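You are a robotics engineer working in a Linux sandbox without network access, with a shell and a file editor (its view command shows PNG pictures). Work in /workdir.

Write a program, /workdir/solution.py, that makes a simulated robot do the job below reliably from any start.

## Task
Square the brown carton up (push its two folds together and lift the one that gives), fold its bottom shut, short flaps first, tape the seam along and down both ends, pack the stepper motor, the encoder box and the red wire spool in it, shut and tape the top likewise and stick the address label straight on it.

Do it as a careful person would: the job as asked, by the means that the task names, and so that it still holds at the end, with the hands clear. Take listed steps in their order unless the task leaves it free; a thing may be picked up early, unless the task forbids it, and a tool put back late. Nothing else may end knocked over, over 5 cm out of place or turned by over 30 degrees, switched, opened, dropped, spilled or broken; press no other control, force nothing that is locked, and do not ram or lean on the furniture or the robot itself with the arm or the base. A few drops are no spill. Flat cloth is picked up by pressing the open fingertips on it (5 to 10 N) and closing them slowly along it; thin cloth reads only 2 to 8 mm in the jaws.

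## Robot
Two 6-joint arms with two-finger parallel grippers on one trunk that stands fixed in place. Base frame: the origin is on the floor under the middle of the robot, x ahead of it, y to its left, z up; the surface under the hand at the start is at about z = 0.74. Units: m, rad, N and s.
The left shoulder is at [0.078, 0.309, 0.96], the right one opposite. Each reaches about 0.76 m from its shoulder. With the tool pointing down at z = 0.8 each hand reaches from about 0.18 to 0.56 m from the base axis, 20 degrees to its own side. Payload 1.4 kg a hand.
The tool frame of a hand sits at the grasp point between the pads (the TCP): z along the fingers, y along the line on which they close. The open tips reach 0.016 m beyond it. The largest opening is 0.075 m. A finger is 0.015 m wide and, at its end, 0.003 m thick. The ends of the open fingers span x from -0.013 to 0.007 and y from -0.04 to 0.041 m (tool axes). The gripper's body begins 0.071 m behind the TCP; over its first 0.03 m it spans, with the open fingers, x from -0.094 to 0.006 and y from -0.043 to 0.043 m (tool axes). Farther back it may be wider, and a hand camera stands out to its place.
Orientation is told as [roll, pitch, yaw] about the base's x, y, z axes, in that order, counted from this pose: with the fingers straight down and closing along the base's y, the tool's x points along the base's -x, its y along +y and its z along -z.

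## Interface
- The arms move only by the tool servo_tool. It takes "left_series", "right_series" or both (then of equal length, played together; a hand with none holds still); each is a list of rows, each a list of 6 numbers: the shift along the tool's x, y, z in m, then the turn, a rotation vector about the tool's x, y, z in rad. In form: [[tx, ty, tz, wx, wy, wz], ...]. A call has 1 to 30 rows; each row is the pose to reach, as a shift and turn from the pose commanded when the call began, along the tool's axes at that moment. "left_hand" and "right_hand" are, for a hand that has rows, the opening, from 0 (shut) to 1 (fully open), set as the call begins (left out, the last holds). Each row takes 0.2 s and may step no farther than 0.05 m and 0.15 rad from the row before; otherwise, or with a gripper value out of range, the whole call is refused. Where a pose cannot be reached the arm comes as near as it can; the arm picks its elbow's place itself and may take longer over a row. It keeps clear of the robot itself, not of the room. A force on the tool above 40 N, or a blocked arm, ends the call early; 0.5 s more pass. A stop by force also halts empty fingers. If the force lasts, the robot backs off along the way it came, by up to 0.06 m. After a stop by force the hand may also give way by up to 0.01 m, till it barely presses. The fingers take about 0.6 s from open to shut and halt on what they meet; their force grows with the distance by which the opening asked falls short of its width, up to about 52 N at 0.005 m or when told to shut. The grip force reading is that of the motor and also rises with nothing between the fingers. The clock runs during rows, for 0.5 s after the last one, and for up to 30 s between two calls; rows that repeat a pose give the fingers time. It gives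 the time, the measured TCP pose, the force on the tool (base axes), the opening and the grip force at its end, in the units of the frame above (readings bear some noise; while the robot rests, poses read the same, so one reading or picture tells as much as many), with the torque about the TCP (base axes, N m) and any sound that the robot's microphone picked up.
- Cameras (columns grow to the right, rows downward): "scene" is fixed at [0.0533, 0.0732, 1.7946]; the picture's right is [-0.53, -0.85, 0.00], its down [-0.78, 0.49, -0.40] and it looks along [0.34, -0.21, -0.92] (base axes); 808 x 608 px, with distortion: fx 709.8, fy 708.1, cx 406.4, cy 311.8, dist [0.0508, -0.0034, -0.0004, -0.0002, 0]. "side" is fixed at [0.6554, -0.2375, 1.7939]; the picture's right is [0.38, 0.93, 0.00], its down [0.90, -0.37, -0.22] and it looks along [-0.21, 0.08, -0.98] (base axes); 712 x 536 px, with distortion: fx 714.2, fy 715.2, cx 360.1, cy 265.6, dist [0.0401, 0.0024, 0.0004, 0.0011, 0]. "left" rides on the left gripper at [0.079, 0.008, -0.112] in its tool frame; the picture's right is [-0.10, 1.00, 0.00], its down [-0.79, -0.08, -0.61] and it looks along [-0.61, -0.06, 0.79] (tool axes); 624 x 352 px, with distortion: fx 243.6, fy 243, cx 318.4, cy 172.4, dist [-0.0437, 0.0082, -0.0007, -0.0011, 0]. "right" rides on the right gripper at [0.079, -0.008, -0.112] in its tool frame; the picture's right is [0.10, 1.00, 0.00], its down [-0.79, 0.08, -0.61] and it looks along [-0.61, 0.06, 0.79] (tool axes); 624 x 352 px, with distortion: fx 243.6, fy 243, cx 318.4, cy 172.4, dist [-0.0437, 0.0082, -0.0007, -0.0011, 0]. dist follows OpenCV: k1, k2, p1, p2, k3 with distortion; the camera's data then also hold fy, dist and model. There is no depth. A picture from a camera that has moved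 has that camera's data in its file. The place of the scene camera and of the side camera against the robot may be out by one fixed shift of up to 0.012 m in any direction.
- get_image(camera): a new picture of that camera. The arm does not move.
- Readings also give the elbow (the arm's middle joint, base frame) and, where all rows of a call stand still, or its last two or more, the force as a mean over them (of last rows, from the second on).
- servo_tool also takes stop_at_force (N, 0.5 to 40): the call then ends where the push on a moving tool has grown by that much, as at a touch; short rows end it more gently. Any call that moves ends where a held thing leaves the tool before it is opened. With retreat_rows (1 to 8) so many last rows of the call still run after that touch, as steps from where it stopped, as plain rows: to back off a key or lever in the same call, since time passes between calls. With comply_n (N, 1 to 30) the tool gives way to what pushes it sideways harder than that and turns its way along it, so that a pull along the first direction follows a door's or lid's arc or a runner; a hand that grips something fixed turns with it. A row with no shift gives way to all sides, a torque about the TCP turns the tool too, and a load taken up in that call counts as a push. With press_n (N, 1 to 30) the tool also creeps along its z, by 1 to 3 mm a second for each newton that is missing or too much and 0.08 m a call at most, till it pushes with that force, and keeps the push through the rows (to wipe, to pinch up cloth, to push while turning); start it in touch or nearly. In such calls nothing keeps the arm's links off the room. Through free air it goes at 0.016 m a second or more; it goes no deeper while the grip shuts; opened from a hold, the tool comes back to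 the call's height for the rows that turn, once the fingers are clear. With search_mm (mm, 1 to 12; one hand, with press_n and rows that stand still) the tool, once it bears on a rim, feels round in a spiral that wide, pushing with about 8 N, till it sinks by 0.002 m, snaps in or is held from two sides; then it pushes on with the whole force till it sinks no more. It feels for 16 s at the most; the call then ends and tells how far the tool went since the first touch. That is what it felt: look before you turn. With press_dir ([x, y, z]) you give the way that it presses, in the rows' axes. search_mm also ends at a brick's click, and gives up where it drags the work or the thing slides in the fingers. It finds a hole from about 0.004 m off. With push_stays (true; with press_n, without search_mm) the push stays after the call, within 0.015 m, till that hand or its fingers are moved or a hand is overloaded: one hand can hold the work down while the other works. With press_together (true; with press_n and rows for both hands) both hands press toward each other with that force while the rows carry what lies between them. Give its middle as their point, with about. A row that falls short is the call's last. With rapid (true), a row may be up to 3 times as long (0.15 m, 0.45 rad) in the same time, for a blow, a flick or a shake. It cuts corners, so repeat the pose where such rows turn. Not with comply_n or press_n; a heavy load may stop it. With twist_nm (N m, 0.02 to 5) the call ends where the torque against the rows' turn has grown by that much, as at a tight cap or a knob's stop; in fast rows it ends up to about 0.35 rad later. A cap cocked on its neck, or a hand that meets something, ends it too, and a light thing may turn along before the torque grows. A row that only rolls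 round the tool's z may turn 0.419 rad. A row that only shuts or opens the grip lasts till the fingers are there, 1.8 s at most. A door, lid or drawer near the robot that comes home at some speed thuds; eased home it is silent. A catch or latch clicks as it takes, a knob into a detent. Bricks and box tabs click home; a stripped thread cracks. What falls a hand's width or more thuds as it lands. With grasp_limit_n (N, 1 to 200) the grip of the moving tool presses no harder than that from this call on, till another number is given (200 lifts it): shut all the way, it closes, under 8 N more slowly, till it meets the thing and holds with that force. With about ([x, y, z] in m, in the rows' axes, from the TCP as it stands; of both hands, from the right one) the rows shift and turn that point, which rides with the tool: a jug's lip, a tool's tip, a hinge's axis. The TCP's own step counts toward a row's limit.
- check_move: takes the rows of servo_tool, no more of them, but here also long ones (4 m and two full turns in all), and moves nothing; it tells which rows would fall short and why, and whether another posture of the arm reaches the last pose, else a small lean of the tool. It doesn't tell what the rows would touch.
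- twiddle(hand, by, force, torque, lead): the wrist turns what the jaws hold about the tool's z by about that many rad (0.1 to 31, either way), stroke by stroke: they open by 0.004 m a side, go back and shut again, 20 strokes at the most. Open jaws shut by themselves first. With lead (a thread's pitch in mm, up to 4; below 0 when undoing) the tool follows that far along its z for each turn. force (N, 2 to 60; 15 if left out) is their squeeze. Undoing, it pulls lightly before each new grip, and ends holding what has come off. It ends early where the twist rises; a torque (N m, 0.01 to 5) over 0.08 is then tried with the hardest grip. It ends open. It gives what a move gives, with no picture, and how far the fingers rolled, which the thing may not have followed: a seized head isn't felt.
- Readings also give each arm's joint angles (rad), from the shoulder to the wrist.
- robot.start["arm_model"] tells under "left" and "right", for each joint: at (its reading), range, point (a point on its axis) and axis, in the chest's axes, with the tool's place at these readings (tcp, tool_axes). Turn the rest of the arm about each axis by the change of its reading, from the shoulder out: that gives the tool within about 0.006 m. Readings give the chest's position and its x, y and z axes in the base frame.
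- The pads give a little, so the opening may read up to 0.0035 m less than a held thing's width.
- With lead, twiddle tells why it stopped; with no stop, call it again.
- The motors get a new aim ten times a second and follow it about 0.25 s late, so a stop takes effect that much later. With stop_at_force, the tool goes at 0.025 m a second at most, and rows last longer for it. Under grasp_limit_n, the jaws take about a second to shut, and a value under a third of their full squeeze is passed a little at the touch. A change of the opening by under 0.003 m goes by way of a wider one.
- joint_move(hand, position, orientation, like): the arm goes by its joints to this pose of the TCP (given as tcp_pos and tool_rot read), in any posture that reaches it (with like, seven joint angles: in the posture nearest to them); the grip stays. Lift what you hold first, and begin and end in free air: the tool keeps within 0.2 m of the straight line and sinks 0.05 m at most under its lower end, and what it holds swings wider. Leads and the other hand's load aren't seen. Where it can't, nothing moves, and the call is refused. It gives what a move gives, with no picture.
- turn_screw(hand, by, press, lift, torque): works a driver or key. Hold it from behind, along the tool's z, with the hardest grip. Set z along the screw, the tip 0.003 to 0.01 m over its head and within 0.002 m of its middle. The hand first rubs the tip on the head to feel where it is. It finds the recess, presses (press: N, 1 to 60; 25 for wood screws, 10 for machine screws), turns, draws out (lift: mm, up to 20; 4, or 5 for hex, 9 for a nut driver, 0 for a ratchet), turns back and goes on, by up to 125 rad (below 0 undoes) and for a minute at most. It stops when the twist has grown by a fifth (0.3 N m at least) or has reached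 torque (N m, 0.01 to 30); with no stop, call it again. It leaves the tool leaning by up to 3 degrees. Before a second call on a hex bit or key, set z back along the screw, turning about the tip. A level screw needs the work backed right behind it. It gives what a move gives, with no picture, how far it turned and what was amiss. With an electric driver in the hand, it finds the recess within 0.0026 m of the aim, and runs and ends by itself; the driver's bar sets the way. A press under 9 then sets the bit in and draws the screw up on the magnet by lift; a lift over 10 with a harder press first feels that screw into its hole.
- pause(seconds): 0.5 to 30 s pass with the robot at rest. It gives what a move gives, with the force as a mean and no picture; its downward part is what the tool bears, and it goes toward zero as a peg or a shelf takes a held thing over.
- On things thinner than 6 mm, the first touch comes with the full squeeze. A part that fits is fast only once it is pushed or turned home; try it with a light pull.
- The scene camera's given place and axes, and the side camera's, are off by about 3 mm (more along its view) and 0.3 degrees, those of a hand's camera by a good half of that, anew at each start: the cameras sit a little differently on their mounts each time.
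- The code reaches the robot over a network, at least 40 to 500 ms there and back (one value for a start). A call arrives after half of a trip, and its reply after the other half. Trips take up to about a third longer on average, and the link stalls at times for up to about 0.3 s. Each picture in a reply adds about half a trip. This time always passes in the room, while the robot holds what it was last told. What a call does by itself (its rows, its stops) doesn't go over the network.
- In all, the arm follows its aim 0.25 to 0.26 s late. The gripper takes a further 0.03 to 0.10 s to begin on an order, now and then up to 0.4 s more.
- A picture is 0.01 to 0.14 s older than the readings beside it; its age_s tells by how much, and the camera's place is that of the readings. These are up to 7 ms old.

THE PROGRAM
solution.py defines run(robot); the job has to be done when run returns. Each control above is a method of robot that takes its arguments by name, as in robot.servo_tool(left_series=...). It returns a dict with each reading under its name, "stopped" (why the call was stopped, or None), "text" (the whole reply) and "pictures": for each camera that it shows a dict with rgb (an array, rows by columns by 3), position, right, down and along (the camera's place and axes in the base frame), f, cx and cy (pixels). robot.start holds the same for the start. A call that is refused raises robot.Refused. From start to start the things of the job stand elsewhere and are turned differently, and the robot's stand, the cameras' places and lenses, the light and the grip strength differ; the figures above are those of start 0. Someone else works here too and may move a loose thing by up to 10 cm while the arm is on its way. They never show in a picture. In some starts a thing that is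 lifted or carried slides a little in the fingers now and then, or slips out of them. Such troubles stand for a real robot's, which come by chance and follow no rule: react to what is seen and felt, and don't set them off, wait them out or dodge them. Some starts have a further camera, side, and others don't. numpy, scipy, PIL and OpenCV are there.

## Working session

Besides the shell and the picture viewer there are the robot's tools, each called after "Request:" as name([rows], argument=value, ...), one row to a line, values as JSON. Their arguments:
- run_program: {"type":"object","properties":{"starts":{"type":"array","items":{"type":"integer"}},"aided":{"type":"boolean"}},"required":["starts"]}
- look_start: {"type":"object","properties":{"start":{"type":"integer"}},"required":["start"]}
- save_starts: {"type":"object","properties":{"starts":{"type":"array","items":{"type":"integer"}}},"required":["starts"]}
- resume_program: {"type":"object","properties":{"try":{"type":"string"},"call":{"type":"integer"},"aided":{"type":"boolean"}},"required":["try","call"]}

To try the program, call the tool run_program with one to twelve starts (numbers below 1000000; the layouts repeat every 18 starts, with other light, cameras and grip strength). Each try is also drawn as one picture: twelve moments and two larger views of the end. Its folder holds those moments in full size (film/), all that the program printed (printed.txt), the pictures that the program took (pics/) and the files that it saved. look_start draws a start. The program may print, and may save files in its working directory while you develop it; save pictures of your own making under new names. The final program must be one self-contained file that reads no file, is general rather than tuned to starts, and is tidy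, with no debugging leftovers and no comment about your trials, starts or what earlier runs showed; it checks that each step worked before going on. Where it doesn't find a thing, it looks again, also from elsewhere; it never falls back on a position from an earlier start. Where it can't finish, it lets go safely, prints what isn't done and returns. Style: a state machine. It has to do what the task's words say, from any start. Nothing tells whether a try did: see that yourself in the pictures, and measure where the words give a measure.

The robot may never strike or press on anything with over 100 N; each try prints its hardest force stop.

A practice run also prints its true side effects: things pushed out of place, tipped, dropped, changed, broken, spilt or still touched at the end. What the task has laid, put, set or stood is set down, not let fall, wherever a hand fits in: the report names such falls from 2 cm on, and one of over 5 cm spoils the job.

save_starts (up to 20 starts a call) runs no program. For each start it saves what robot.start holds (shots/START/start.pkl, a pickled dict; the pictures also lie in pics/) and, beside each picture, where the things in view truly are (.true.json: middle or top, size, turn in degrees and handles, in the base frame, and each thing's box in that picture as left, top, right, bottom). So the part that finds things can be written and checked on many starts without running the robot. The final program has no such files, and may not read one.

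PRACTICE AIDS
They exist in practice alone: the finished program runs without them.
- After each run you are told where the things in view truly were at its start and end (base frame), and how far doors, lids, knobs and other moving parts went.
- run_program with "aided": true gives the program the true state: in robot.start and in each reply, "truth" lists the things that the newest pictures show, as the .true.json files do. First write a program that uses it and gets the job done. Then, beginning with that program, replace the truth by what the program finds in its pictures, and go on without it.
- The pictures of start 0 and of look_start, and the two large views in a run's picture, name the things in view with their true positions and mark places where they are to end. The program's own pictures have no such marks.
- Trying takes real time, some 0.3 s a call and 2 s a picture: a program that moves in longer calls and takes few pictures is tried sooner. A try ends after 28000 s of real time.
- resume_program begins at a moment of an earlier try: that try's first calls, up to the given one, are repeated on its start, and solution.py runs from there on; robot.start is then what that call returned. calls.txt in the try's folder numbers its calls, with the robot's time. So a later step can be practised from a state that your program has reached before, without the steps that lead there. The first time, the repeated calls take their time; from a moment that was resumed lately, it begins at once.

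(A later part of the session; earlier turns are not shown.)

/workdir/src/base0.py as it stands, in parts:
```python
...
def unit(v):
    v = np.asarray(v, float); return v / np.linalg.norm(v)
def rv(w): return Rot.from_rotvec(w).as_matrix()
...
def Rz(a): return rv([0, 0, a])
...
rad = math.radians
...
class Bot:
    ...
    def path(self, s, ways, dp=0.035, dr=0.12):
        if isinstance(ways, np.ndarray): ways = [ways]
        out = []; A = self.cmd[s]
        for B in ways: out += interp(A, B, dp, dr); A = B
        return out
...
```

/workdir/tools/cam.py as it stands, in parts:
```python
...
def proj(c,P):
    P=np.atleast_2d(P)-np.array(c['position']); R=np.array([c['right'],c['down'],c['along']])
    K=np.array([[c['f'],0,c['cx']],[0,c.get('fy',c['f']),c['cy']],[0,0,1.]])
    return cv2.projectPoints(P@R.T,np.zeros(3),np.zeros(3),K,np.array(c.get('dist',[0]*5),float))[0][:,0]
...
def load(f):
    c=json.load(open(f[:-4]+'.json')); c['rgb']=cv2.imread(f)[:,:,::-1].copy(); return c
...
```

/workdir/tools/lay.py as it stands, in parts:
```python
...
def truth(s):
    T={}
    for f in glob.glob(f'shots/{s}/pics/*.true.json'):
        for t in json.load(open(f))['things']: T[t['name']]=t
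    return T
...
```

```bash
cd /workdir && cat src/base0.py && cat tools/off.py tools/cam.py tools/s1.py tools/lay.py tools/ov.py
```

```text
import math, time, json, pickle
import numpy as np
import cv2
from scipy.spatial.transform import Rotation as Rot
np.set_printoptions(precision=4, suppress=True, linewidth=200)

R_DOWN = np.diag([-1.0, 1.0, -1.0])
EX, EY, EZ = np.eye(3)
def V(*a): return np.array(a, float)
def unit(v):
    v = np.asarray(v, float); return v / np.linalg.norm(v)
def rv(w): return Rot.from_rotvec(w).as_matrix()
def logR(R): return Rot.from_matrix(R).as_rotvec()
def rpy2R(a): return Rot.from_euler('xyz', a).as_matrix() @ R_DOWN
def R2rpy(R): return Rot.from_matrix(R @ R_DOWN).as_euler('xyz')
def T_(p, R=np.eye(3)):
    T = np.eye(4); T[:3, :3] = R; T[:3, 3] = p; return T
def inv(T): return T_(-T[:3, :3].T @ T[:3, 3], T[:3, :3].T)
def Rz(a): return rv([0, 0, a])
def Ry(a): return rv([0, a, 0])
def Rx(a): return rv([a, 0, 0])
def axesR(z, y):
    z = unit(z); y = unit(y - z * (z @ y)); return np.column_stack([np.cross(y, z), y, z])
rad = math.radians
deg = math.degrees

class Arm:
    IDX = [0, 1, 3, 4, 5, 6]
    def __init__(self, start, side):
        m = start['arm_model'][side]
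        self.chest = T_(start['chest position'], np.array(start['chest axes']).T)
        self.q0 = np.array(m['at'])[self.IDX]
        self.lo, self.hi = np.array(m['range'])[self.IDX].T
        self.pt = np.array(m['point'])[self.IDX]
        self.ax = np.array([unit(a) for a in np.array(m['axis'])[self.IDX]])
        U, _, Vt = np.linalg.svd(np.array(m['tool_axes']).T)
        self.tool0 = T_(m['tcp'], U @ Vt)
        self.K = np.array([[[0, -a[2], a[1]], [a[2], 0, -a[0]], [-a[1], a[0], 0]] for a in self.ax])
        self.K2 = self.K @ self.K
    def chain(self, q):
        d = np.asarray(q) - self.q0
        Rs = np.eye(3) + np.sin(d)[:, None, None] * self.K + (1 - np.cos(d))[:, None, None] * self.K2
        R, p = self.chest[:3, :3], self.chest[:3, 3]
        pts, axs = np.empty((6, 3)), np.empty((6, 3))
        for i in range(6):
            pts[i] = R @ self.pt[i] + p; axs[i] = R @ self.ax[i]
            R = R @ Rs[i]; p = pts[i] - R @ self.pt[i]
        return T_(p, R) @ self.tool0, pts, axs
    def fk(self, q): return self.chain(q)[0]
    def jac(self, q):
        T, pts, axs = self.chain(q)
        return T, np.vstack([np.cross(axs, T[:3, 3] - pts).T, axs.T])
    def ik(self, T, q, iters=40):
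        q = np.array(q, float)
        for _ in range(iters):
            F, J = self.jac(q)
            e = np.r_[T[:3, 3] - F[:3, 3], 0.2 * cv2.Rodrigues(T[:3, :3] @ F[:3, :3].T)[0].ravel()]
            if np.linalg.norm(e) < 1e-4: break
            J[3:] *= 0.2
            dq = np.linalg.solve(J.T @ J + 1e-4 * np.eye(6), J.T @ e)
            q = np.clip(q + dq * min(1, 0.5 / np.abs(dq).max()), self.lo, self.hi)
        return q, np.linalg.norm(e)

def interp(A, B, dp, dr):
    w = logR(A[:3, :3].T @ B[:3, :3]); d = B[:3, 3] - A[:3, 3]
    n = max(1, math.ceil(max(np.linalg.norm(d) / dp, np.linalg.norm(w) / dr) - 1e-9))
    return [T_(A[:3, 3] + d * k / n, A[:3, :3] @ rv(w * k / n)) for k in range(1, n + 1)]

class Bot:
    def __init__(self, robot, cmd=None):
        self.robot = robot; self.last = robot.start
        st = robot.start
        if 'arm_model' in st: self.arm = {s: Arm(st, s) for s in ('left', 'right')}
        self.cmd = cmd or {s: self.pose(s) for s in ('left', 'right')}
        self.n = 0
    def pose(self, s): return T_(self.last[s + '_tcp_pos'], rpy2R(self.last[s + '_tool_rot']))
    def q(self, s): return np.array(self.last[s + '_joint angles'])[Arm.IDX]
    def note(self, r, what=''):
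        self.last = r; self.n += 1
        return r
    def show(self, tag='', sides=('left', 'right')):
        r = self.last
        for s in sides:
            P = self.pose(s); C = self.cmd[s]
            print('#%d %s t=%.1f %s p=%s e=%s er=%s F=%s M=%s gap=%.4f g=%.0f %s' % (self.n, tag, r['t'], s[0], P[:3, 3], np.round((P[:3, 3] - C[:3, 3]) * 1e3, 1), np.round(np.degrees(logR(P[:3, :3] @ C[:3, :3].T)), 1), r[s + '_force'], r[s + '_torque'], r[s + '_finger_gap'], r[s + '_grip_force'], r['stopped'] or ''))
    def play(self, paths, grips={}, **kw):
        n = max(len(p) for p in paths.values())
        paths = {s: list(p) + [p[-1]] * (n - len(p)) for s, p in paths.items()}
        for k in range(0, n, 30):
            args = dict(kw)
            for s, p in paths.items():
                I = inv(self.cmd[s])
                args[s + '_series'] = [[float(x) for x in np.r_[(I @ T)[:3, 3], logR((I @ T)[:3, :3])]] for T in p[k:k + 30]]
                if s in grips: args[s + '_hand'] = grips[s]
            r = self.note(self.robot.servo_tool(**args))
            for s, p in paths.items(): self.cmd[s] = p[k:k + 30][-1]
            if r['stopped']:
                for s in paths: self.cmd[s] = self.pose(s)
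                break
        return r
    def path(self, s, ways, dp=0.035, dr=0.12):
        if isinstance(ways, np.ndarray): ways = [ways]
        out = []; A = self.cmd[s]
        for B in ways: out += interp(A, B, dp, dr); A = B
        return out
    def go(self, dp=0.035, dr=0.12, grips={}, left=None, right=None, **kw):
        paths = {s: self.path(s, w, dp, dr) for s, w in (('left', left), ('right', right)) if w is not None}
        return self.play(paths, grips, **kw)
    def grip(self, s, g, rows=4, **kw): return self.play({s: [self.cmd[s]] * rows}, {s: g}, **kw)
    def pic(self, cam):
        r = self.robot.get_image(camera=cam); self.n += 1
        self.truth = {t['name']: t for t in r.get('truth', [])} if isinstance(r.get('truth'), list) else r.get('truth')
        return r['pictures'][cam]

def tilt(yaw, t, roll=0): return Rz(yaw) @ Ry(-t) @ R_DOWN @ Rz(roll)
def sh(T, *d):
    T = T.copy(); T[:3, 3] += d if len(d) == 3 else d[0]; return T
def tip(p, R): return T_(np.asarray(p) - 0.016 * R[:, 2], R)
def tr(r):
    t = r.get('truth') or []
    return {x['name'].replace('brown carton ', ''): x for x in t}
def cs(r):
    T = tr(r); s = ''
    c = T.get('brown carton')
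    if c: s += 'C%s y%s t%s ' % (c['centre'], c['yaw'], c['tilt'])
    for n, x in T.items():
        if 'now' in x: s += ''.join(w[0] for w in n.split()) + ':%d ' % x['now']
    return s

import os, sys
class Rec:
    """Development proxy: counts calls and stores the commanded poses for resuming."""
    def __init__(self, robot):
        self.r = robot; self.start = robot.start; self.Refused = robot.Refused; self.n = 0; self.log = {}; self.bot = None
    def __getattr__(self, k):
        f = getattr(self.r, k)
        def g(**kw):
            self.snap(); r = f(**kw); self.n += 1; self.bot.n = self.n; return r
        return g
    def snap(self): self.log[self.n] = dict(cmd={s: T.copy() for s, T in self.bot.cmd.items()}, arm=self.bot.arm, last={k: v for k, v in self.bot.last.items() if k != 'pictures'})
    def save(self):
        self.snap(); arm = self.bot.arm
        for v in self.log.values(): v.pop('arm', None)
        pickle.dump((self.log, self.start0), open('state.pkl', 'wb'))
def begin(robot, frm=None):
    rec = Rec(robot); rec.start0 = {k: v for k, v in robot.start.items() if k != 'pictures'}
    if frm:
        import glob
        log, rec.start0 = pickle.load(open(glob.glob('/workdir/runs/%03d_*/state.pkl' % frm[0])[0], 'rb'))
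        rec.start = dict(rec.start0); rec.start.update(log[frm[1]]['last']); rec.n = frm[1]
        rec.log = {k: v for k, v in log.items() if k <= frm[1]}
    b = Bot(rec); rec.bot = b
    if frm: b.cmd = log[frm[1]]['cmd']; b.n = frm[1]
    def note(r, what=''):
        b.last = r; return r
    b.note = note
    def pic(*cams):
        for cam in cams: r = rec.get_image(camera=cam)
        return r
    b.pic = pic
    return b
def run(robot):
    b = begin(robot, FROM); t0 = time.time()
    try: main(b)
    finally:
        b.robot.save(); print('real %.0f s' % (time.time() - t0))
FROM = None
import sys,pickle
exec(open('/workdir/src/base0.py').read())
ST=pickle.load(open('/workdir/shots/10/start.pkl','rb'))
ARM={s:Arm(ST,s) for s in ('left','right')}
def tilt(yaw,t,roll=0): return Rz(yaw)@Ry(-t)@R_DOWN@Rz(roll)
def solve(s,T):
    a=ARM[s]; best=None
    az=math.atan2(T[1,3]-a.pt[0][1],T[0,3]-a.pt[0][0])*a.ax[0][2]
    for q in ([az,0.5,1.2,1.0,1.57,0],[az,0.,2.2,-0.5,1.57,0],[az,0.5,1.2,1.0,1.57,1.5],[az,0.5,1.2,1.0,1.57,-1.5]):
        q,e=a.ik(T,q)
        if best is None or e<best[1]: best=(q,e)
        if e<1e-3: break
    return best
import numpy as np,cv2,json
def proj(c,P):
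    P=np.atleast_2d(P)-np.array(c['position']); R=np.array([c['right'],c['down'],c['along']])
    K=np.array([[c['f'],0,c['cx']],[0,c.get('fy',c['f']),c['cy']],[0,0,1.]])
    return cv2.projectPoints(P@R.T,np.zeros(3),np.zeros(3),K,np.array(c.get('dist',[0]*5),float))[0][:,0]
def ray(c,uv):
    K=np.array([[c['f'],0,c['cx']],[0,c.get('fy',c['f']),c['cy']],[0,0,1.]])
    n=cv2.undistortPoints(np.array(uv,float).reshape(-1,1,2),K,np.array(c.get('dist',[0]*5),float))[:,0]
    return np.c_[n,np.ones(len(n))]@np.array([c['right'],c['down'],c['along']])
def load(f):
    c=json.load(open(f[:-4]+'.json')); c['rgb']=cv2.imread(f)[:,:,::-1].copy(); return c
def ortho(c,o,u,v,nu,nv,res,grid=0.02):
    """view of the plane o+a*u+b*v, a in nu, b in nv"""
    a=np.arange(nu[0],nu[1],res);b=np.arange(nv[0],nv[1],res)
    A,B=np.meshgrid(a,b);P=np.array(o)+A[...,None]*u+B[...,None]*v
    uv=proj(c,P.reshape(-1,3)).reshape(*A.shape,2).astype(np.float32)
    im=cv2.remap(c['rgb'][:,:,::-1],uv[...,0],uv[...,1],cv2.INTER_CUBIC)
    im=(255*(im/255.)**0.7).astype(np.uint8); ov=im.copy()
    if grid:
        for x in np.arange(np.ceil(nu[0]/grid)*grid,nu[1],grid):
            i=int(round((x-nu[0])/res));cv2.line(ov,(i,0),(i,len(b)),(0,255,255),1);cv2.putText(im,'%d'%round(x*1e3),(i+1,len(b)-4),0,0.35,(0,0,255));cv2.putText(ov,'%d'%round(x*1e3),(i+1,len(b)-4),0,0.35,(0,0,255))
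        for x in np.arange(np.ceil(nv[0]/grid)*grid,nv[1],grid):
            i=int(round((x-nv[0])/res));cv2.line(ov,(0,i),(len(a),i),(0,255,255),1);cv2.putText(im,'%d'%round(x*1e3),(1,i-1),0,0.35,(0,0,255));cv2.putText(ov,'%d'%round(x*1e3),(1,i-1),0,0.35,(0,0,255))
    return cv2.addWeighted(im,0.75,ov,0.25,0)
exec(open('/workdir/tools/off.py').read())
ROLLER=V(0.141,-0.0495,0)
def grasp(al,rev,gx=-0.075):
    z=V(math.sin(al),0,-math.cos(al)); return T_(V(gx,-0.017,-0.005),axesR(z,-EY if rev else EY))
def gunpose(c,az,u,z,phi):
    t=V(math.cos(az),math.sin(az),0); gx=-(t*math.cos(phi)+EZ*math.sin(phi)); gy=-t*math.sin(phi)+EZ*math.cos(phi)
    R=np.column_stack([gx,gy,np.cross(gx,gy)]); p=V(c[0],c[1],z)+u*t
    return T_(p-R@ROLLER,R)
def margin(s,T):
    q,e=solve(s,T); a=ARM[s]
    return (min((q-a.lo).min(),(a.hi-q).min()) if e<1e-3 else -1),q
if __name__=='__main__':
  print('pickup')
  for rev in (0,1):
    for al in (-30,-15,0,15,30,45,60):
        print(rev,al,[round(deg(margin('right',T_([x,y,0.769],Rz(rad(10)))@grasp(rad(al),rev))[0])) for x,y in ((0.394,-0.5),(0.594,-0.5),(0.444,-0.66),(0.544,-0.64),(0.494,-0.51))])
  for rev,als in ((0,(15,30,45)),(1,(-15,0,15,30))):
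    for al in als:
      s=''
      for az in (60,75,90,105,120,135,150,165,180,195,210):
        ms=[]
        for c in ((0.38,-0.15),(0.5,-0.15)):
          m=9
          for top in (0.918,0.842):
            for u,dz,phi in ((-.125,-.045,80),(-.125,.012,75),(0,.012,55),(.125,.012,35),(.125,-.05,35),(.125,-.05,70)):
                if m>0: m=min(m,margin('right',gunpose(c,rad(az),u,top+dz,rad(phi))@grasp(rad(al),rev))[0])
          ms.append('%d'%deg(m) if m>0 else '-')
        s+=' %d:%s'%(az,'/'.join(ms))
      print(rev,al,s)
import json,glob,pickle,sys,numpy as np
np.set_printoptions(precision=3,suppress=True)
def truth(s):
    T={}
    for f in glob.glob(f'shots/{s}/pics/*.true.json'):
        for t in json.load(open(f))['things']: T[t['name']]=t
    return T
if __name__=='__main__':
  names=set()
  for s in range(18):
    T=truth(s);names|=set(T)
    d=pickle.load(open(f'shots/{s}/start.pkl','rb'))
    def f(n):
        t=T.get(n)
        if not t: return '---'
        return '%.3f %.3f %4d'%(t['centre'][0],t['centre'][1],t.get('yaw',0))
    bw=T['brown carton back wall'];lw=T['brown carton left wall']
    print(s,'carton',f('brown carton'),'bw',bw['pivot'],bw['axis'][:2],'lw',lw['pivot'],'|mot',f('stepper motor'),'|enc',f('encoder box'),'|sp',f('red wire spool'),'|feed',f('label feeder'),'|leaf',f('carton leaflet'))
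    print('     scene',d['pictures']['scene']['position'],round(d['pictures']['scene']['f']),'side',d['pictures']['side']['position'] if 'side' in d['pictures'] else None,'chest',d['chest position'])
  print(names)
  for s in range(18):
    T=truth(s)
    for n in T:
        if 'tape' in n or 'gun' in n: print(s,T[n])
exec(open('/workdir/tools/off.py').read()); sys.path.insert(0,'/workdir/tools')
from cam import *; from mont import mont; from lay import truth
def flatpose(s):
    T=truth(s); a=np.array(T['brown carton back wall']['pivot']); b=np.array(T['brown carton left wall']['pivot'])
    ax=-np.array(T['brown carton back wall']['axis'])
    yaw=math.atan2(*(b-a)[1::-1])-math.pi/2
    u=V(-math.sin(yaw),math.cos(yaw),0)
    c=(a+b)/2+u*0.08
    return c[0],c[1],yaw
def flatpts(x,y,yaw):
    P=np.array([[-.1255,.19,.745],[.1255,.19,.745],[.1255,-.19,.752],[-.1255,-.19,.752]])
    return P@Rz(yaw).T+[x,y,0]
```

```bash
cd /workdir && for f in exp/e1.py exp/e3.py exp/e4.py exp/e7.py; do echo "## $f"; cat $f; done; cat tools/mont.py; python3 - <<'E'
import sys; sys.path.insert(0,'tools')
from lay import *
for n,t in truth(10).items(): print({k:v for k,v in t.items() if k!='box'})
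E
```

```text
## exp/e1.py
def run(robot):
    b = Bot(robot)
    print([k for k in robot.start.keys()])
    print(robot.start.get('truth'))
    b.show('start')
    t0=time.time()
    r = b.go(right=T_([0.40,-0.58,0.93], R_DOWN))
    print(time.time()-t0)
    print(r['text']); print(r.keys(), list(r['pictures']))
    b.show('moved')
    t0=time.time()
    r=robot.get_image(camera='right'); print(r['text'][:1500]); print(r.keys()); print(time.time()-t0)
    b.pic('side')
    b.go(right=T_([0.48,-0.58,0.86], R_DOWN)); b.show('2'); b.pic('right')
    b.go(right=T_([0.52,-0.55,0.85], R_DOWN)); b.show('3'); b.pic('right')
    b.go(right=T_([0.48,-0.50,0.84], Rz(-1.0)@R_DOWN)); b.show('4'); b.pic('right')
    b.go(right=T_([0.40,-0.3,0.95], R_DOWN), left=T_([0.45,0.14,0.9],R_DOWN)); b.show('5'); b.pic('left');b.pic('right');b.pic('side');b.pic('scene')
    r=robot.check_move(right_series=[[-0.3,0,0,0,0,0]]); print(r['text']); print(r.keys())
## exp/e3.py
def main(b):
    print(os.getcwd(), os.path.exists('/workdir/mk.sh'))
    RL = tilt(rad(-90), rad(55), rad(-90)); RR = tilt(rad(90), rad(5), rad(90))
    L = tip([0.45, 0.012, 0.74], RL); Rr = tip([0.45, -0.395, 0.74], RR)
    b.go(left=[sh(L,0,0,0.1), sh(L,0,0,0.02),sh(L,0,0,-0.004)], right=[sh(Rr,0,0,0.12), sh(Rr,0,0,0.02),sh(Rr,0,0,-0.004)], grips={'left':0,'right':0}); b.show('above')
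    for y in (0.02,0.04,0.06,0.08,0.10,0.12):
        r=b.go(left=sh(L,0,-y*0.35,-0.004), right=sh(Rr,0,y,0.0+0.1*y),dp=0.01); b.show('y%.3f'%y); print(cs(r))
        if tr(r)['right wall']['now']>10: break
    b.pic('scene')
## exp/e4.py
FROM=(4,8)
def main(b):
    RL = tilt(rad(-90), rad(55), rad(-90)); RR = tilt(rad(90), rad(25), rad(90))
    L = tip([0.45, 0.012, 0.74], RL)
    def arc(a,lead=0.0,r=0.16):
        return tip([0.455,-0.215-r*math.cos(rad(a))+lead,0.743+r*math.sin(rad(a))-0.025*math.sin(rad(min(a,90)))],tilt(rad(90),rad(25),rad(90)))
    r=b.go(left=sh(L,0,-0.02,-0.002),right=[arc(15,0.07),arc(30,0.03),arc(45,0.01),arc(60,0.005)],dp=0.015); b.show('60');print(cs(r))
    for a in (75,90,100,110):
        r=b.go(left=sh(L,0,-0.005,-0.002),right=arc(a),dp=0.015); b.show('%d'%a);print(cs(r))
    b.pic('scene')
    r=b.go(right=[arc(90),arc(70),arc(50),arc(30),sh(arc(30),0,-0.04,0.05)],dp=0.03); print(cs(r))
    for k in (1,3,10): r=b.robot.pause(seconds=k); print(cs(r))
    b.pic('scene')
## exp/e7.py
FROM=(5,16)
def main(b):
    RL = tilt(rad(-90), rad(55), rad(-90))
    L = tip([0.45, 0.012, 0.74], RL)
    G=0.03
    def hand(p,t):
        return tip(p,tilt(rad(90),rad(t),rad(90)))
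    def arc(a,dy,dz,t):
        return hand([0.45,-0.211-0.16*math.cos(rad(a))+dy,0.743+0.16*math.sin(rad(a))+dz],t)
    b.go(right=[arc(43,-0.04,0.03,45),arc(43,-0.03,0.0,55)],grips={'right':G/0.075})
    r=b.go(right=[arc(43,0.012,0,55),arc(60,0.015,-0.005,50),arc(80,0.015,-0.012,45),arc(100,0.015,-0.02,35)],dp=0.015); b.show('100',['right']); print(cs(r))
    b.pic('scene')
    r=b.go(left=[sh(L,-0.03,0.02,0.02),sh(L,-0.1,0.1,0.2)]); print(cs(r))
    for amax in (130,150,168):
        for a in np.arange(110,amax+1,20 if amax<160 else 19.3):
            r=b.go(right=arc(a,0.012,-0.025,20 if a<125 else 5),dp=0.015); print(a,b.last['right_force'],cs(r))
        if amax==150: b.pic('scene')
        r=b.go(right=[arc(a,0.01,-0.02,20) for a in np.arange(amax-10,95,-10)],dp=0.015); print('back',b.last['right_force'],cs(r))
    r=b.go(right=[arc(90,0.005,-0.01,35),arc(70,-0.005,0,35),arc(60,-0.03,0.05,35)],dp=0.015); print('released',cs(r))
    r=b.robot.pause(seconds=3); print(cs(r))
    b.pic('scene')
import sys,cv2,numpy as np
def mont(files,out,cols=3,scale=1.0,labels=None):
    ims=[cv2.imread(f) if isinstance(f,str) else f for f in files]
    ims=[cv2.resize(i,None,fx=scale,fy=scale,interpolation=cv2.INTER_AREA if scale<1 else cv2.INTER_CUBIC) for i in ims]
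    h=max(i.shape[0] for i in ims);w=max(i.shape[1] for i in ims)
    rows=(len(ims)+cols-1)//cols
    M=np.zeros((rows*h,cols*w,3),np.uint8)
    for k,i in enumerate(ims):
        r,c=divmod(k,cols);M[r*h:r*h+i.shape[0],c*w:c*w+i.shape[1]]=i
        t=labels[k] if labels else (files[k][-28:] if isinstance(files[k],str) else str(k))
        cv2.putText(M,t,(c*w+3,r*h+14),0,0.45,(0,255,255),1)
    cv2.imwrite(out,M)
if __name__=='__main__':
    mont(sys.argv[4:],sys.argv[1],int(sys.argv[2]),float(sys.argv[3]))
{'name': 'brown carton', 'centre': [0.45, -0.11, 0.742], 'size': [0.22, 0.091, 0.004], 'yaw': -90.0, 'tilt': 0, 'foot_top_z': [0.74, 0.743]}
{'name': 'stepper motor', 'centre': [0.615, 0.005, 0.77], 'size': [0.042, 0.042, 0.06], 'yaw': -65.0, 'tilt': 0, 'foot_top_z': [0.74, 0.8]}
{'name': 'brown carton inside', 'top': [0.41, -0.11, 0.823], 'size': [0.208, 0.148], 'yaw': -90.0}
{'name': 'encoder box', 'centre': [0.308, 0.22, 0.762], 'size': [0.075, 0.048, 0.045], 'yaw': 65.0, 'tilt': 0, 'foot_top_z': [0.74, 0.785]}
{'name': 'red wire spool', 'centre': [0.505, 0.165, 0.759], 'size': [0.052, 0.052, 0.038], 'yaw': 92.0, 'tilt': 0, 'foot_top_z': [0.74, 0.778]}
{'name': 'address label', 'centre': [0.575, 0.145, 0.815], 'size': [0.062, 0.095, 0.0], 'yaw': -90.0, 'tilt': 0, 'foot_top_z': [0.814, 0.816]}
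{'name': 'brown carton left bottom flap', 'centre': [0.368, -0.08, 0.748], 'handles': [[0.335, -0.105, 0.749]], 'moves': 'turns', 'axis': [0.0, -1.0, 0.03], 'pivot': [0.408, -0.08, 0.748], 'now': 0.0, 'shut_open': [90.0, 0.0]}
{'name': 'brown carton front bottom flap', 'centre': [0.364, -0.11, 0.742], 'handles': [[0.331, -0.074, 0.742]], 'moves': 'turns', 'axis': [0.0, 1.0, 0.0], 'pivot': [0.404, -0.11, 0.742], 'now': 0.0, 'shut_open': [90.0, 0.0]}
{'name': 'brown carton left wall', 'centre': [0.45, -0.08, 0.748], 'moves': 'turns', 'axis': [-1.0, 0.0, 0.0], 'pivot': [0.45, -0.16, 0.749], 'now': 2.0, 'shut_open': [90.0, 0.0]}
{'name': 'brown carton back bottom flap', 'centre': [0.364, -0.27, 0.751], 'handles': [[0.332, -0.305, 0.751]], 'moves': 'turns', 'axis': [0.0, -1.0, 0.0], 'pivot': [0.404, -0.27, 0.751], 'now': 0.0, 'shut_open': [90.0, 0.0]}
{'name': 'brown carton right bottom flap', 'centre': [0.368, -0.3, 0.745], 'handles': [[0.335, -0.274, 0.744]], 'moves': 'turns', 'axis': [0.0, 1.0, -0.03], 'pivot': [0.408, -0.3, 0.745], 'now': -0.0, 'shut_open': [90.0, 0.0]}
{'name': 'brown carton back wall', 'centre': [0.45, -0.27, 0.751], 'moves': 'turns', 'axis': [-1.0, 0.0, 0.0], 'pivot': [0.45, -0.38, 0.749], 'now': 178.0, 'shut_open': [90.0, 0.0]}
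{'name': 'brown carton left top flap', 'centre': [0.532, -0.08, 0.748], 'handles': [[0.565, -0.08, 0.748]], 'moves': 'turns', 'axis': [0.0, 1.0, -0.03], 'pivot': [0.492, -0.08, 0.748], 'now': 0.0, 'shut_open': [90.0, 0.0]}
{'name': 'brown carton front top flap', 'centre': [0.536, -0.11, 0.742], 'handles': [[0.569, -0.11, 0.742]], 'moves': 'turns', 'axis': [0.0, -1.0, 0.0], 'pivot': [0.496, -0.11, 0.742], 'now': 0.0, 'shut_open': [90.0, 0.0]}
{'name': 'brown carton right wall', 'centre': [0.45, -0.3, 0.745], 'moves': 'turns', 'axis': [-1.0, 0.0, 0.0], 'pivot': [0.45, -0.22, 0.743], 'now': 2.0, 'shut_open': [90.0, 0.0]}
{'name': 'brown carton back top flap', 'centre': [0.536, -0.27, 0.751], 'handles': [[0.569, -0.27, 0.751]], 'moves': 'turns', 'axis': [0.0, 1.0, 0.0], 'pivot': [0.496, -0.27, 0.751], 'now': 0.0, 'shut_open': [90.0, 0.0]}
```

View /workdir/start0/pics/000_side.png

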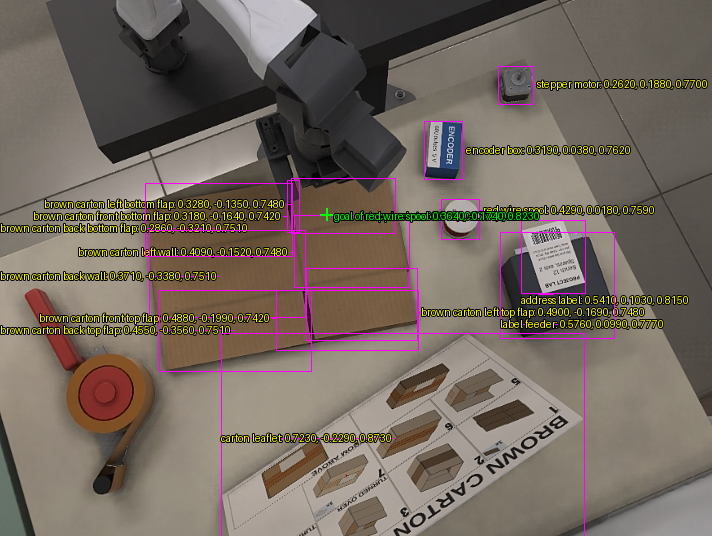

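View /workdir/start0/pics/000_scene.png

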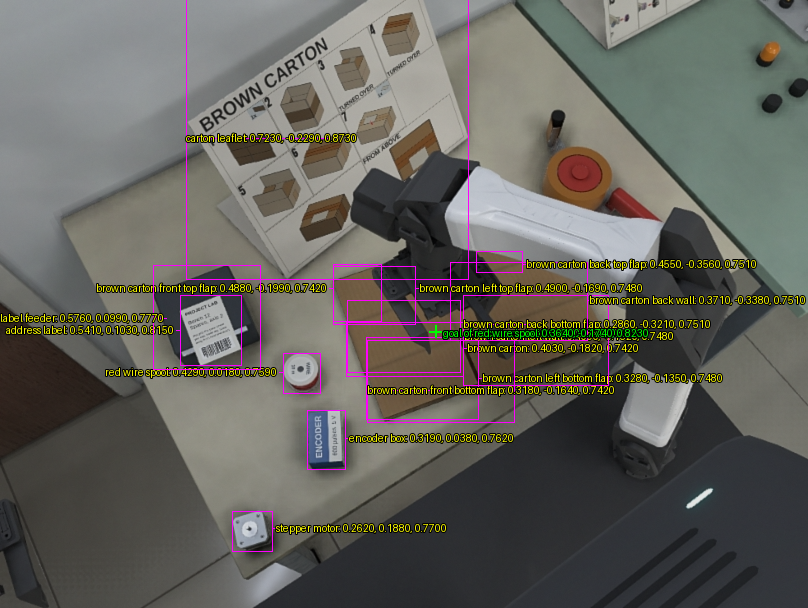

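```bash
cd /workdir && ls runs/002_start10 runs/002_start10/pics runs/002_start10/film; cat runs/002_start10/pics/$(ls runs/002_start10/pics | grep json | tail -1); echo; cat shots/10/pics/000_right.true.json | head -c 1500; echo; cat shots/10/pics/000_right.json; head -c 1500 runs/002_start10/printed.txt; python3 - <<'E'
import pickle
d=pickle.load(open('/workdir/shots/10/start.pkl','rb'))
print(d['arm_model']['right'])
E
```

```text
runs/002_start10:
calls.txt
film
film.png
pics
printed.txt
solution.py

runs/002_start10/film:
00_0s.png
01_0s.png
02_6s.png
03_6s.png
04_6s.png
05_11s.png
06_11s.png
07_11s.png
08_11s.png
09_11s.png
10_11s.png
11_11s.png

runs/002_start10/pics:
000_left.json
000_left.png
000_right.json
000_right.png
000_scene.json
000_scene.png
000_side.json
000_side.png
002_right.json
002_right.png
003_side.json
003_side.png
005_right.json
005_right.png
008_right.json
008_right.png
010_right.json
010_right.png
012_left.json
012_left.png
013_right.json
013_right.png
015_side.json
015_side.png
016_scene.json
016_scene.png
{"position": [-0.0493, -1.1263, 1.2133], "right": [0.8754, -0.4833, 0.0], "down": [-0.1377, -0.2494, -0.9586], "along": [0.4633, 0.8391, -0.2849], "f": 822.2, "cx": 406.4, "cy": 311.8, "fy": 820.2, "dist": [0.0508, -0.0034, -0.0004, -0.0002, 0], "model": "radial", "age_s": 0.032}
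{"time_s": 0.0, "things": [{"name": "brown carton", "centre": [0.45, -0.11, 0.742], "size": [0.22, 0.091, 0.004], "yaw": -90.0, "tilt": 0, "foot_top_z": [0.74, 0.743]}, {"name": "stepper motor", "centre": [0.615, 0.005, 0.77], "size": [0.042, 0.042, 0.06], "yaw": -65.0, "tilt": 0, "foot_top_z": [0.74, 0.8], "box": [340, 202, 366, 235]}, {"name": "brown carton inside", "top": [0.41, -0.11, 0.823], "size": [0.208, 0.148], "yaw": -90.0}, {"name": "encoder box", "centre": [0.308, 0.22, 0.762], "size": [0.075, 0.048, 0.045], "yaw": 65.0, "tilt": 0, "foot_top_z": [0.74, 0.785], "box": [518, 52, 605, 125]}, {"name": "red wire spool", "centre": [0.505, 0.165, 0.759], "size": [0.052, 0.052, 0.038], "yaw": 92.0, "tilt": 0, "foot_top_z": [0.74, 0.778], "box": [433, 170, 471, 204]}, {"name": "address label", "centre": [0.575, 0.145, 0.815], "size": [0.062, 0.095, 0.0], "yaw": -90.0, "tilt": 0, "foot_top_z": [0.814, 0.816], "box": [453, 219, 464, 225]}, {"name": "brown carton left bottom flap", "centre": [0.368, -0.08, 0.748], "handles": [[0.335, -0.105, 0.749]], "moves": "turns", "axis": [0.0, -1.0, 0.03], "pivot": [0.408, -0.08, 0.748], "now": 0.0, "shut_open": [90.0, 0.0], "box": [276, 57, 395, 126]}, {"name": "brown carton front bottom flap", "centre": [0.364, -0.11, 0.742], "handles": [[0.331, -0.074, 0.742]], "moves": "turns", "axis": [0.0, 1.0, 0.0], "pivot": [0.404, -0.11, 0.742], "now": 0.0, "shut_open": [90.0, 0.0], "box": [231, 45, 395, 110]}, {"name": "brown carton left wall",
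{"position": [0.2377, -0.1165, 1.081], "right": [-0.101, 0.9949, -0.005], "down": [0.7804, 0.0824, 0.6198], "along": [0.6171, 0.0587, -0.7847], "f": 243.6, "cx": 318.4, "cy": 172.4, "fy": 243.0, "dist": [-0.0437, 0.0082, -0.0007, -0.0011, 0], "model": "radial", "age_s": 0.05}['stopped', 'text', 't', 'left_tcp_pos', 'left_tool_rot', 'left_force', 'left_torque', 'left_finger_gap', 'left_grip_force', 'left_joint angles', 'left_elbow', 'right_tcp_pos', 'right_tool_rot', 'right_force', 'right_torque', 'right_finger_gap', 'right_grip_force', 'right_joint angles', 'right_elbow', 'chest position', 'chest axes', 'truth', 'pictures', 'arm_model']
[{'name': 'brown carton', 'centre': [0.45, -0.11, 0.742], 'size': [0.22, 0.091, 0.004], 'yaw': -90.0, 'tilt': 0, 'foot_top_z': [0.74, 0.743]}, {'name': 'stepper motor', 'centre': [0.615, 0.005, 0.77], 'size': [0.042, 0.042, 0.06], 'yaw': -65.0, 'tilt': 0, 'foot_top_z': [0.74, 0.8]}, {'name': 'brown carton inside', 'top': [0.41, -0.11, 0.823], 'size': [0.208, 0.148], 'yaw': -90.0}, {'name': 'encoder box', 'centre': [0.308, 0.22, 0.762], 'size': [0.075, 0.048, 0.045], 'yaw': 65.0, 'tilt': 0, 'foot_top_z': [0.74, 0.785]}, {'name': 'red wire spool', 'centre': [0.505, 0.165, 0.759], 'size': [0.052, 0.052, 0.038], 'yaw': 92.0, 'tilt': 0, 'foot_top_z': [0.74, 0.778]}, {'name': 'address label', 'centre': [0.575, 0.145, 0.815], 'size': [0.062, 0.095, 0.0], 'yaw': -90.0, 'tilt': 0, 'foot_top_z': [0.814, 0.816]}, {'name': 'brown carton left bottom flap', 'centre': [0.368, -0.08, 0.748], 'handles': [[0.335, -0.105, 0.749]], 'moves': 'turns', 'axis': [0.0, -1.0, 0.03], 'pivot': [0.408, -0.08, 0.748], 'now': 0.0, 'shut_open': [90.0, 0.0]}, {'name': 'brown carton front bottom flap', 'centre': [0.364, -0.11, 0.742], 'handles': [[{'at': [0.57055, 0.32149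, 0.0, 1.4954, 1.31999, 1.57917, 0.56758], 'range': [[-2.58309, 3.01942], [-1.53589, 2.05949], [0.0, 0.0], [0.03491, 3.05433], [-1.53589, 1.53589], [0.03491, 3.10669], [-2.05949, 2.05949]], 'point': [[0.06, -0.3, -0.0409], [0.0768, -0.2892, 0.0], [0.0768, -0.2892, 0.0], [0.147, -0.2441, 0.2505], [0.3593, -0.1079, 0.249], [0.3928, -0.0864, 0.1752], [0.3599, -0.1079, 0.1397]], 'axis': [[0.0, 0.0, 1.0], [-0.5402, 0.8416, 0.0], [0.0, 0.0, 0.0], [-0.5402, 0.8416, 0.0], [-0.5402, 0.8416, 0.0], [-0.8416, -0.5402, -0.0048], [0.0085, -0.0044, -1.0]], 'slides': [False, False, False, False, False, False, False], 'tcp': [0.317, -0.1086, 0.0083], 'tool_axes': [[-1.0, -0.0031, -0.0085], [-0.003, 1.0, -0.0045], [0.0085, -0.0044, -1.0]]}
```

```bash
cd /workdir && cat > tools/fitbox.py <<'E'
exec(open('/workdir/tools/ov.py').read())
from scipy.optimize import least_squares
import itertools,glob
def corners(t):
    n=t['name']
    if n in('encoder box','address label'):
        c=np.array(t['centre']);R=Rz(rad(t['yaw']));h=np.array(t['size'])/2
        return np.array([c+R@(h*s) for s in itertools.product((-1,1),repeat=3)])
    if 'flap' in n or 'wall' in n:
        c=np.array(t['centre']);a=unit(t['axis']);u=unit(c-np.array(t['pivot']));u=unit(u-a*(a@u));w=np.cross(a,u)
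        long='front' in n or 'back' in n
        if 'flap' in n: h=[0.11 if long else 0.078,0.04,0.00175]
        else: h=[0.0455,0.11 if long else 0.08,0.00175]
        return np.array([c+np.column_stack([a,u,w])@(np.array(h)*s) for s in itertools.product((-1,1),repeat=3)])
def pert(c,x):
    c=dict(c);R=rv(x[:3]);
    for k in('right','down','along'): c[k]=R@np.array(c[k])
    c['position']=np.array(c['position'])+x[3:6];return c
if __name__=='__main__':
  for s in sorted(int(os.path.basename(p)) for p in glob.glob('shots/*')):
    st=pickle.load(open(f'shots/{s}/start.pkl','rb'))
    for side in('left','right'):
        f=f'shots/{s}/pics/000_{side}'
        c=json.load(open(f+'.json'));th=[(corners(t),np.array(t['box'],float)) for t in json.load(open(f+'.true.json'))['things'] if 'box' in t and corners(t) is not None]
        lim=np.array([0,0,624,352.])
        def res(x):
            cc=pert(c,x);r=[]
            for P,b in th:
                uv=proj(cc,P);bb=np.r_[uv.min(0),uv.max(0)]+.5;ok=np.abs(b-lim)>1.5
                if ok.all(): r+=list((bb-b))
            return np.r_[r,x[3:]/0.02]
        if len(res(np.zeros(6)))<25: continue
        o=least_squares(res,np.zeros(6),loss='soft_l1');x=o.x
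        p=np.array(st[side+'_tcp_pos']);d=rv(x[:3])@(p-c['position'])+c['position']+x[3:]-p
        print(s,side[0],len(o.fun),'rms0 %.1f rms %.1f'%(np.sqrt(np.mean(res(np.zeros(6))**2)),np.sqrt(np.mean(o.fun**2))),'rot',np.degrees(x[:3]).round(1),'tcp',(d*1e3).round(0),'q',np.round(st[side+'_joint angles'],1))
E
python3 tools/fitbox.py
```

```text
0 l 35 rms0 55.1 rms 18.4 rot [ -8.4  19.  -13.3] tcp [147. 110. -28.] q [-0.4  0.1  0.   1.8  1.3  1.6 -0.4]
0 r 43 rms0 20.9 rms 16.0 rot [-1.3  3.3 -3.5] tcp [  0. -10.  -1.] q [0.5 0.2 0.  1.7 1.3 1.6 0.5]
1 l 35 rms0 14.0 rms 12.2 rot [-1.7  2.7  1.5] tcp [ 2. 19. -8.] q [0.5 0.2 0.  1.6 1.3 1.6 0.5]
1 r 35 rms0 12.5 rms 5.9 rot [ 3.  -1.2 -4.9] tcp [-4.  8.  4.] q [0.5 0.2 0.  1.5 1.5 1.6 0.5]
2 r 43 rms0 26.8 rms 24.0 rot [0.7 2.6 0.4] tcp [ 1.  1. 10.] q [0.2 0.1 0.  1.7 1.3 1.6 0.2]
3 l 43 rms0 5.4 rms 5.3 rot [-0.7  1.2 -0.5] tcp [ 4.  6. -2.] q [0.5 0.3 0.  1.4 1.4 1.6 0.5]
3 r 43 rms0 12.7 rms 11.5 rot [ 1.9 -2.6 -2.7] tcp [-14.   2.  -2.] q [0.5 0.3 0.  1.4 1.4 1.6 0.5]
4 l 35 rms0 16.0 rms 12.7 rot [-2.9  5.7 -1.5] tcp [34. 54.  4.] q [-0.5  0.1  0.   1.8  1.3  1.6 -0.5]
4 r 39 rms0 15.7 rms 15.2 rot [-1.4 -1.4 -0.1] tcp [-10.   5.  -2.] q [0.5 0.2 0.  1.6 1.3 1.6 0.5]
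5 l 39 rms0 26.1 rms 12.0 rot [-7.3  6.7 -2.1] tcp [61. 97.  3.] q [-0.5  0.1  0.   1.6  1.5  1.6 -0.5]
5 r 39 rms0 14.3 rms 13.9 rot [-0.2  1.9 -0.7] tcp [-2.  1.  1.] q [0.3 0.2 0.  1.5 1.4 1.6 0.3]
6 l 31 rms0 34.2 rms 16.5 rot [-6.9  9.1 -2.5] tcp [ 82. 108.  24.] q [-0.5  0.1  0.   1.8  1.3  1.6 -0.5]
6 r 39 rms0 14.4 rms 14.0 rot [ 0.7 -1.1  2.4] tcp [ -5. -19.   4.] q [0.4 0.1 0.  1.6 1.4 1.6 0.4]
7 l 39 rms0 21.9 rms 15.5 rot [-3.4  0.8 -1.7] tcp [21. 51.  6.] q [-0.4  0.1  0.   1.8  1.3  1.6 -0.4]
7 r 43 rms0 16.8 rms 15.7 rot [-0.1 -0.8  1.4] tcp [-5.  2.  2.] q [0.3 0.3 0.  1.6 1.3 1.6 0.3]
8 l 39 rms0 26.3 rms 3.5 rot [-2.7  0.1 -3.8] tcp [-1.  4.  9.] q [-0.6  0.1  0.   1.6  1.5  1.6 -0.6]
8 r 39 rms0 22.5 rms 15.7 rot [ 1.3 -7.   1.7] tcp [-8. 17. -5.] q [0.5 0.2 0.  1.7 1.3 1.6 0.5]
9 l 43 rms0 19.8 rms 14.8 rot [0.9 5.3 1.4] tcp [ 8. 15.  2.] q [0.5 0.3 0.  1.6 1.3 1.6 0.5]
9 r 39 rms0 16.3 rms 14.9 rot [-0.7  3.8 -0.1] tcp [ 3. -7. -2.] q [0.5 0.2 0.  1.7 1.3 1.6 0.5]
10 l 43 rms0 14.8 rms 12.7 rot [1.  0.8 0.9] tcp [1. 7. 4.] q [0.5 0.2 0.  1.5 1.4 1.6 0.5]
10 r 43 rms0 18.4 rms 16.7 rot [-0.2 -2.7  1.9] tcp [-2.  6.  1.] q [0.6 0.3 0.  1.5 1.3 1.6 0.6]
11 l 35 rms0 46.1 rms 18.6 rot [-5.7 13.4 -0.9] tcp [ 30. 117.  78.] q [-0.3  0.1  0.   1.8  1.3  1.6 -0.3]
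11 r 43 rms0 8.8 rms 5.9 rot [ 2.4 -0.1 -2.2] tcp [-8.  1. -0.] q [0.4 0.1 0.  1.6 1.5 1.6 0.4]
12 l 35 rms0 64.2 rms 18.5 rot [-15.1  15.3  -3.2] tcp [ 71. 169. -32.] q [-0.3  0.1  0.   1.8  1.3  1.6 -0.3]
12 r 43 rms0 16.1 rms 14.6 rot [ 0.8 -2.5  0.1] tcp [-2.  1.  0.] q [ 0.1 -0.   0.   1.8  1.4  1.6  0.1]
13 l 35 rms0 44.1 rms 17.0 rot [-13.6   3.9  -9.5] tcp [100. 125. -71.] q [-0.4  0.1  0.   1.8  1.3  1.6 -0.4]
13 r 43 rms0 13.9 rms 13.8 rot [-0.1  0.1  1.1] tcp [ 2. -4.  2.] q [0.4 0.1 0.  1.6 1.4 1.6 0.4]
14 l 27 rms0 26.7 rms 17.9 rot [-12.1   8.7  -6. ] tcp [ 62.  85. -62.] q [-0.4  0.1  0.   1.8  1.3  1.6 -0.4]
14 r 43 rms0 8.8 rms 7.7 rot [ 1.3 -0.5 -0.2] tcp [-5.  6. -1.] q [0.4 0.1 0.  1.6 1.4 1.6 0.4]
15 l 35 rms0 45.3 rms 16.8 rot [-11.1   4.7  -5.2] tcp [ 58. 108. -29.] q [-0.4  0.1  0.   1.8  1.3  1.6 -0.4]
15 r 39 rms0 15.4 rms 14.9 rot [-0.1  1.3 -0. ] tcp [-2.  2. -1.] q [0.2 0.2 0.  1.6 1.4 1.6 0.2]
16 l 43 rms0 25.2 rms 11.7 rot [-5.   8.4 -7.4] tcp [ 88. 125.  33.] q [-0.4  0.1  0.   1.6  1.4  1.6 -0.4]
16 r 43 rms0 13.5 rms 12.8 rot [1.4 2.2 1.1] tcp [ -4. -12.   4.] q [0.2 0.2 0.  1.5 1.4 1.6 0.2]
17 l 35 rms0 57.1 rms 18.9 rot [-12.9  14.1  -7.7] tcp [ 87. 173. -35.] q [-0.3  0.1  0.   1.8  1.3  1.6 -0.3]
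17 r 39 rms0 21.8 rms 14.2 rot [ 0.5 -5.   5.5] tcp [-1.  2. -1.] q [0.1 0.  0.  1.7 1.5 1.6 0.1]
22 l 35 rms0 15.4 rms 12.4 rot [-2.7  4.9 -1.7] tcp [31. 51.  6.] q [-0.5  0.1  0.   1.8  1.3  1.6 -0.5]
22 r 39 rms0 16.3 rms 14.9 rot [-5.   2.  -2.3] tcp [-2. 28. 29.] q [0.4 0.1 0.  1.7 1.4 1.6 0.4]
28 l 39 rms0 26.4 rms 11.7 rot [-5.9 12.5 -2.8] tcp [59. 59. 14.] q [-0.6  0.1  0.   1.8  1.3  1.6 -0.6]
28 r 43 rms0 15.4 rms 14.1 rot [-0.8 -2.7  1.9] tcp [ 1.  2. -1.] q [0.5 0.2 0.  1.5 1.4 1.6 0.5]
29 l 35 rms0 46.1 rms 19.0 rot [-5.  13.3 -0.5] tcp [ 18. 116.  86.] q [-0.3  0.1  0.   1.8  1.3  1.6 -0.3]
29 r 43 rms0 31.3 rms 17.6 rot [-2.5  2.1 -4.7] tcp [-9. 20. 43.] q [0.2 0.2 0.  1.6 1.3 1.6 0.2]
34 l 39 rms0 38.8 rms 15.1 rot [-6.2 10.2 -8.5] tcp [ 91. 141.  37.] q [-0.4  0.1  0.   1.8  1.3  1.6 -0.4]
34 r 43 rms0 13.1 rms 12.2 rot [0.9 1.8 0.8] tcp [-7. -7.  3.] q [0.2 0.1 0.  1.5 1.5 1.6 0.2]
46 l 39 rms0 17.5 rms 15.8 rot [-0.   1.   0.7] tcp [ 8. 10. -4.] q [0.5 0.2 0.  1.7 1.3 1.6 0.5]
46 r 39 rms0 17.8 rms 15.5 rot [-0.6 -2.8  2.1] tcp [-0.  4.  3.] q [0.6 0.3 0.  1.5 1.3 1.6 0.6]
47 l 31 rms0 47.3 rms 20.4 rot [-8.1 17.  -1.2] tcp [62. 99. 29.] q [-0.3  0.1  0.   1.8  1.3  1.6 -0.3]
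47 r 43 rms0 35.6 rms 21.1 rot [-5.9 13.4 -4.3] tcp [ 43.  26. 105.] q [-0.1  0.2  0.   1.7  1.3  1.6 -0.1]
52 l 39 rms0 39.7 rms 16.5 rot [-6.7 10.3 -9.4] tcp [103. 160.  30.] q [-0.4  0.1  0.   1.8  1.3  1.6 -0.4]
52 r 43 rms0 14.8 rms 14.5 rot [0.9 2.  0.9] tcp [ -2. -10.   2.] q [0.3 0.2 0.  1.6 1.3 1.6 0.3]
1000 l 43 rms0 16.9 rms 14.8 rot [0.8 1.2 0.8] tcp [4. 7. 0.] q [0.5 0.2 0.  1.6 1.3 1.6 0.5]
1000 r 39 rms0 17.4 rms 15.6 rot [-0.6 -2.5  2.3] tcp [-1.  3. -0.] q [0.6 0.3 0.  1.5 1.3 1.6 0.6]
2001 l 43 rms0 6.9 rms 4.9 rot [-0.9  0.8 -0.8] tcp [-0.  5.  6.] q [0.5 0.2 0.  1.6 1.4 1.6 0.5]
2001 r 39 rms0 13.4 rms 11.8 rot [ 1.  -3.8 -3.1] tcp [-21.   3.  -2.] q [0.7 0.2 0.  1.5 1.4 1.6 0.7]
3002 l 27 rms0 26.2 rms 16.4 rot [-9.9  7.9 -5.2] tcp [ 56.  69. -53.] q [-0.4  0.1  0.   1.8  1.3  1.6 -0.4]
3002 r 43 rms0 7.3 rms 6.2 rot [ 1.8 -1.1 -0.2] tcp [-4. -0.  0.] q [0.3 0.2 0.  1.7 1.3 1.6 0.3]
40003 l 39 rms0 21.8 rms 15.2 rot [-3.3 -0.1 -1.3] tcp [17. 49.  7.] q [-0.4  0.1  0.   1.8  1.3  1.6 -0.4]
40003 r 43 rms0 17.1 rms 15.5 rot [-1.5 -0.9  1.3] tcp [-4.  7. 11.] q [0.2 0.1 0.  1.8 1.3 1.6 0.2]
123456 l 43 rms0 10.5 rms 8.9 rot [-0.8  3.1  1. ] tcp [ 2. 11.  1.] q [0.8 0.4 0.  1.4 1.3 1.6 0.8]
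123456 r 43 rms0 18.4 rms 17.8 rot [-0.6 -2.5 -0. ] tcp [-4.  4.  6.] q [-0.1  0.3  0.   1.6  1.3  1.6 -0.1]
500004 l 35 rms0 55.4 rms 18.0 rot [ -8.2  19.  -13.7] tcp [146. 111. -26.] q [-0.4  0.1  0.   1.8  1.3  1.6 -0.4]
500004 r 43 rms0 14.8 rms 8.2 rot [-0.8  3.5 -3.6] tcp [-6. -1.  5.] q [0.2 0.2 0.  1.7 1.3 1.6 0.2]
600005 l 35 rms0 46.3 rms 19.0 rot [-4.7 13.  -0.1] tcp [ 12. 121.  94.] q [-0.3  0.1  0.   1.8  1.3  1.6 -0.3]
600005 r 43 rms0 11.4 rms 6.3 rot [ 2.4 -1.3 -2.8] tcp [-8.  5.  1.] q [0.1 0.  0.  1.6 1.5 1.6 0.1]
700006 l 35 rms0 15.4 rms 12.4 rot [-2.6  5.  -1.5] tcp [33. 50.  5.] q [-0.5  0.1  0.   1.8  1.3  1.6 -0.5]
700006 r 43 rms0 15.0 rms 14.5 rot [-1.6 -1.4 -0.4] tcp [-9. 10.  2.] q [0.5 0.2 0.  1.7 1.3 1.6 0.5]
999999 l 43 rms0 44.1 rms 12.6 rot [-9.7  8.1 -3.2] tcp [ 54.  67. -12.] q [-0.6  0.1  0.   1.8  1.3  1.6 -0.6]
999999 r 39 rms0 15.5 rms 14.0 rot [-0.6  3.2 -0.1] tcp [-1. -7.  1.] q [0.5 0.1 0.  1.6 1.4 1.6 0.5]
```

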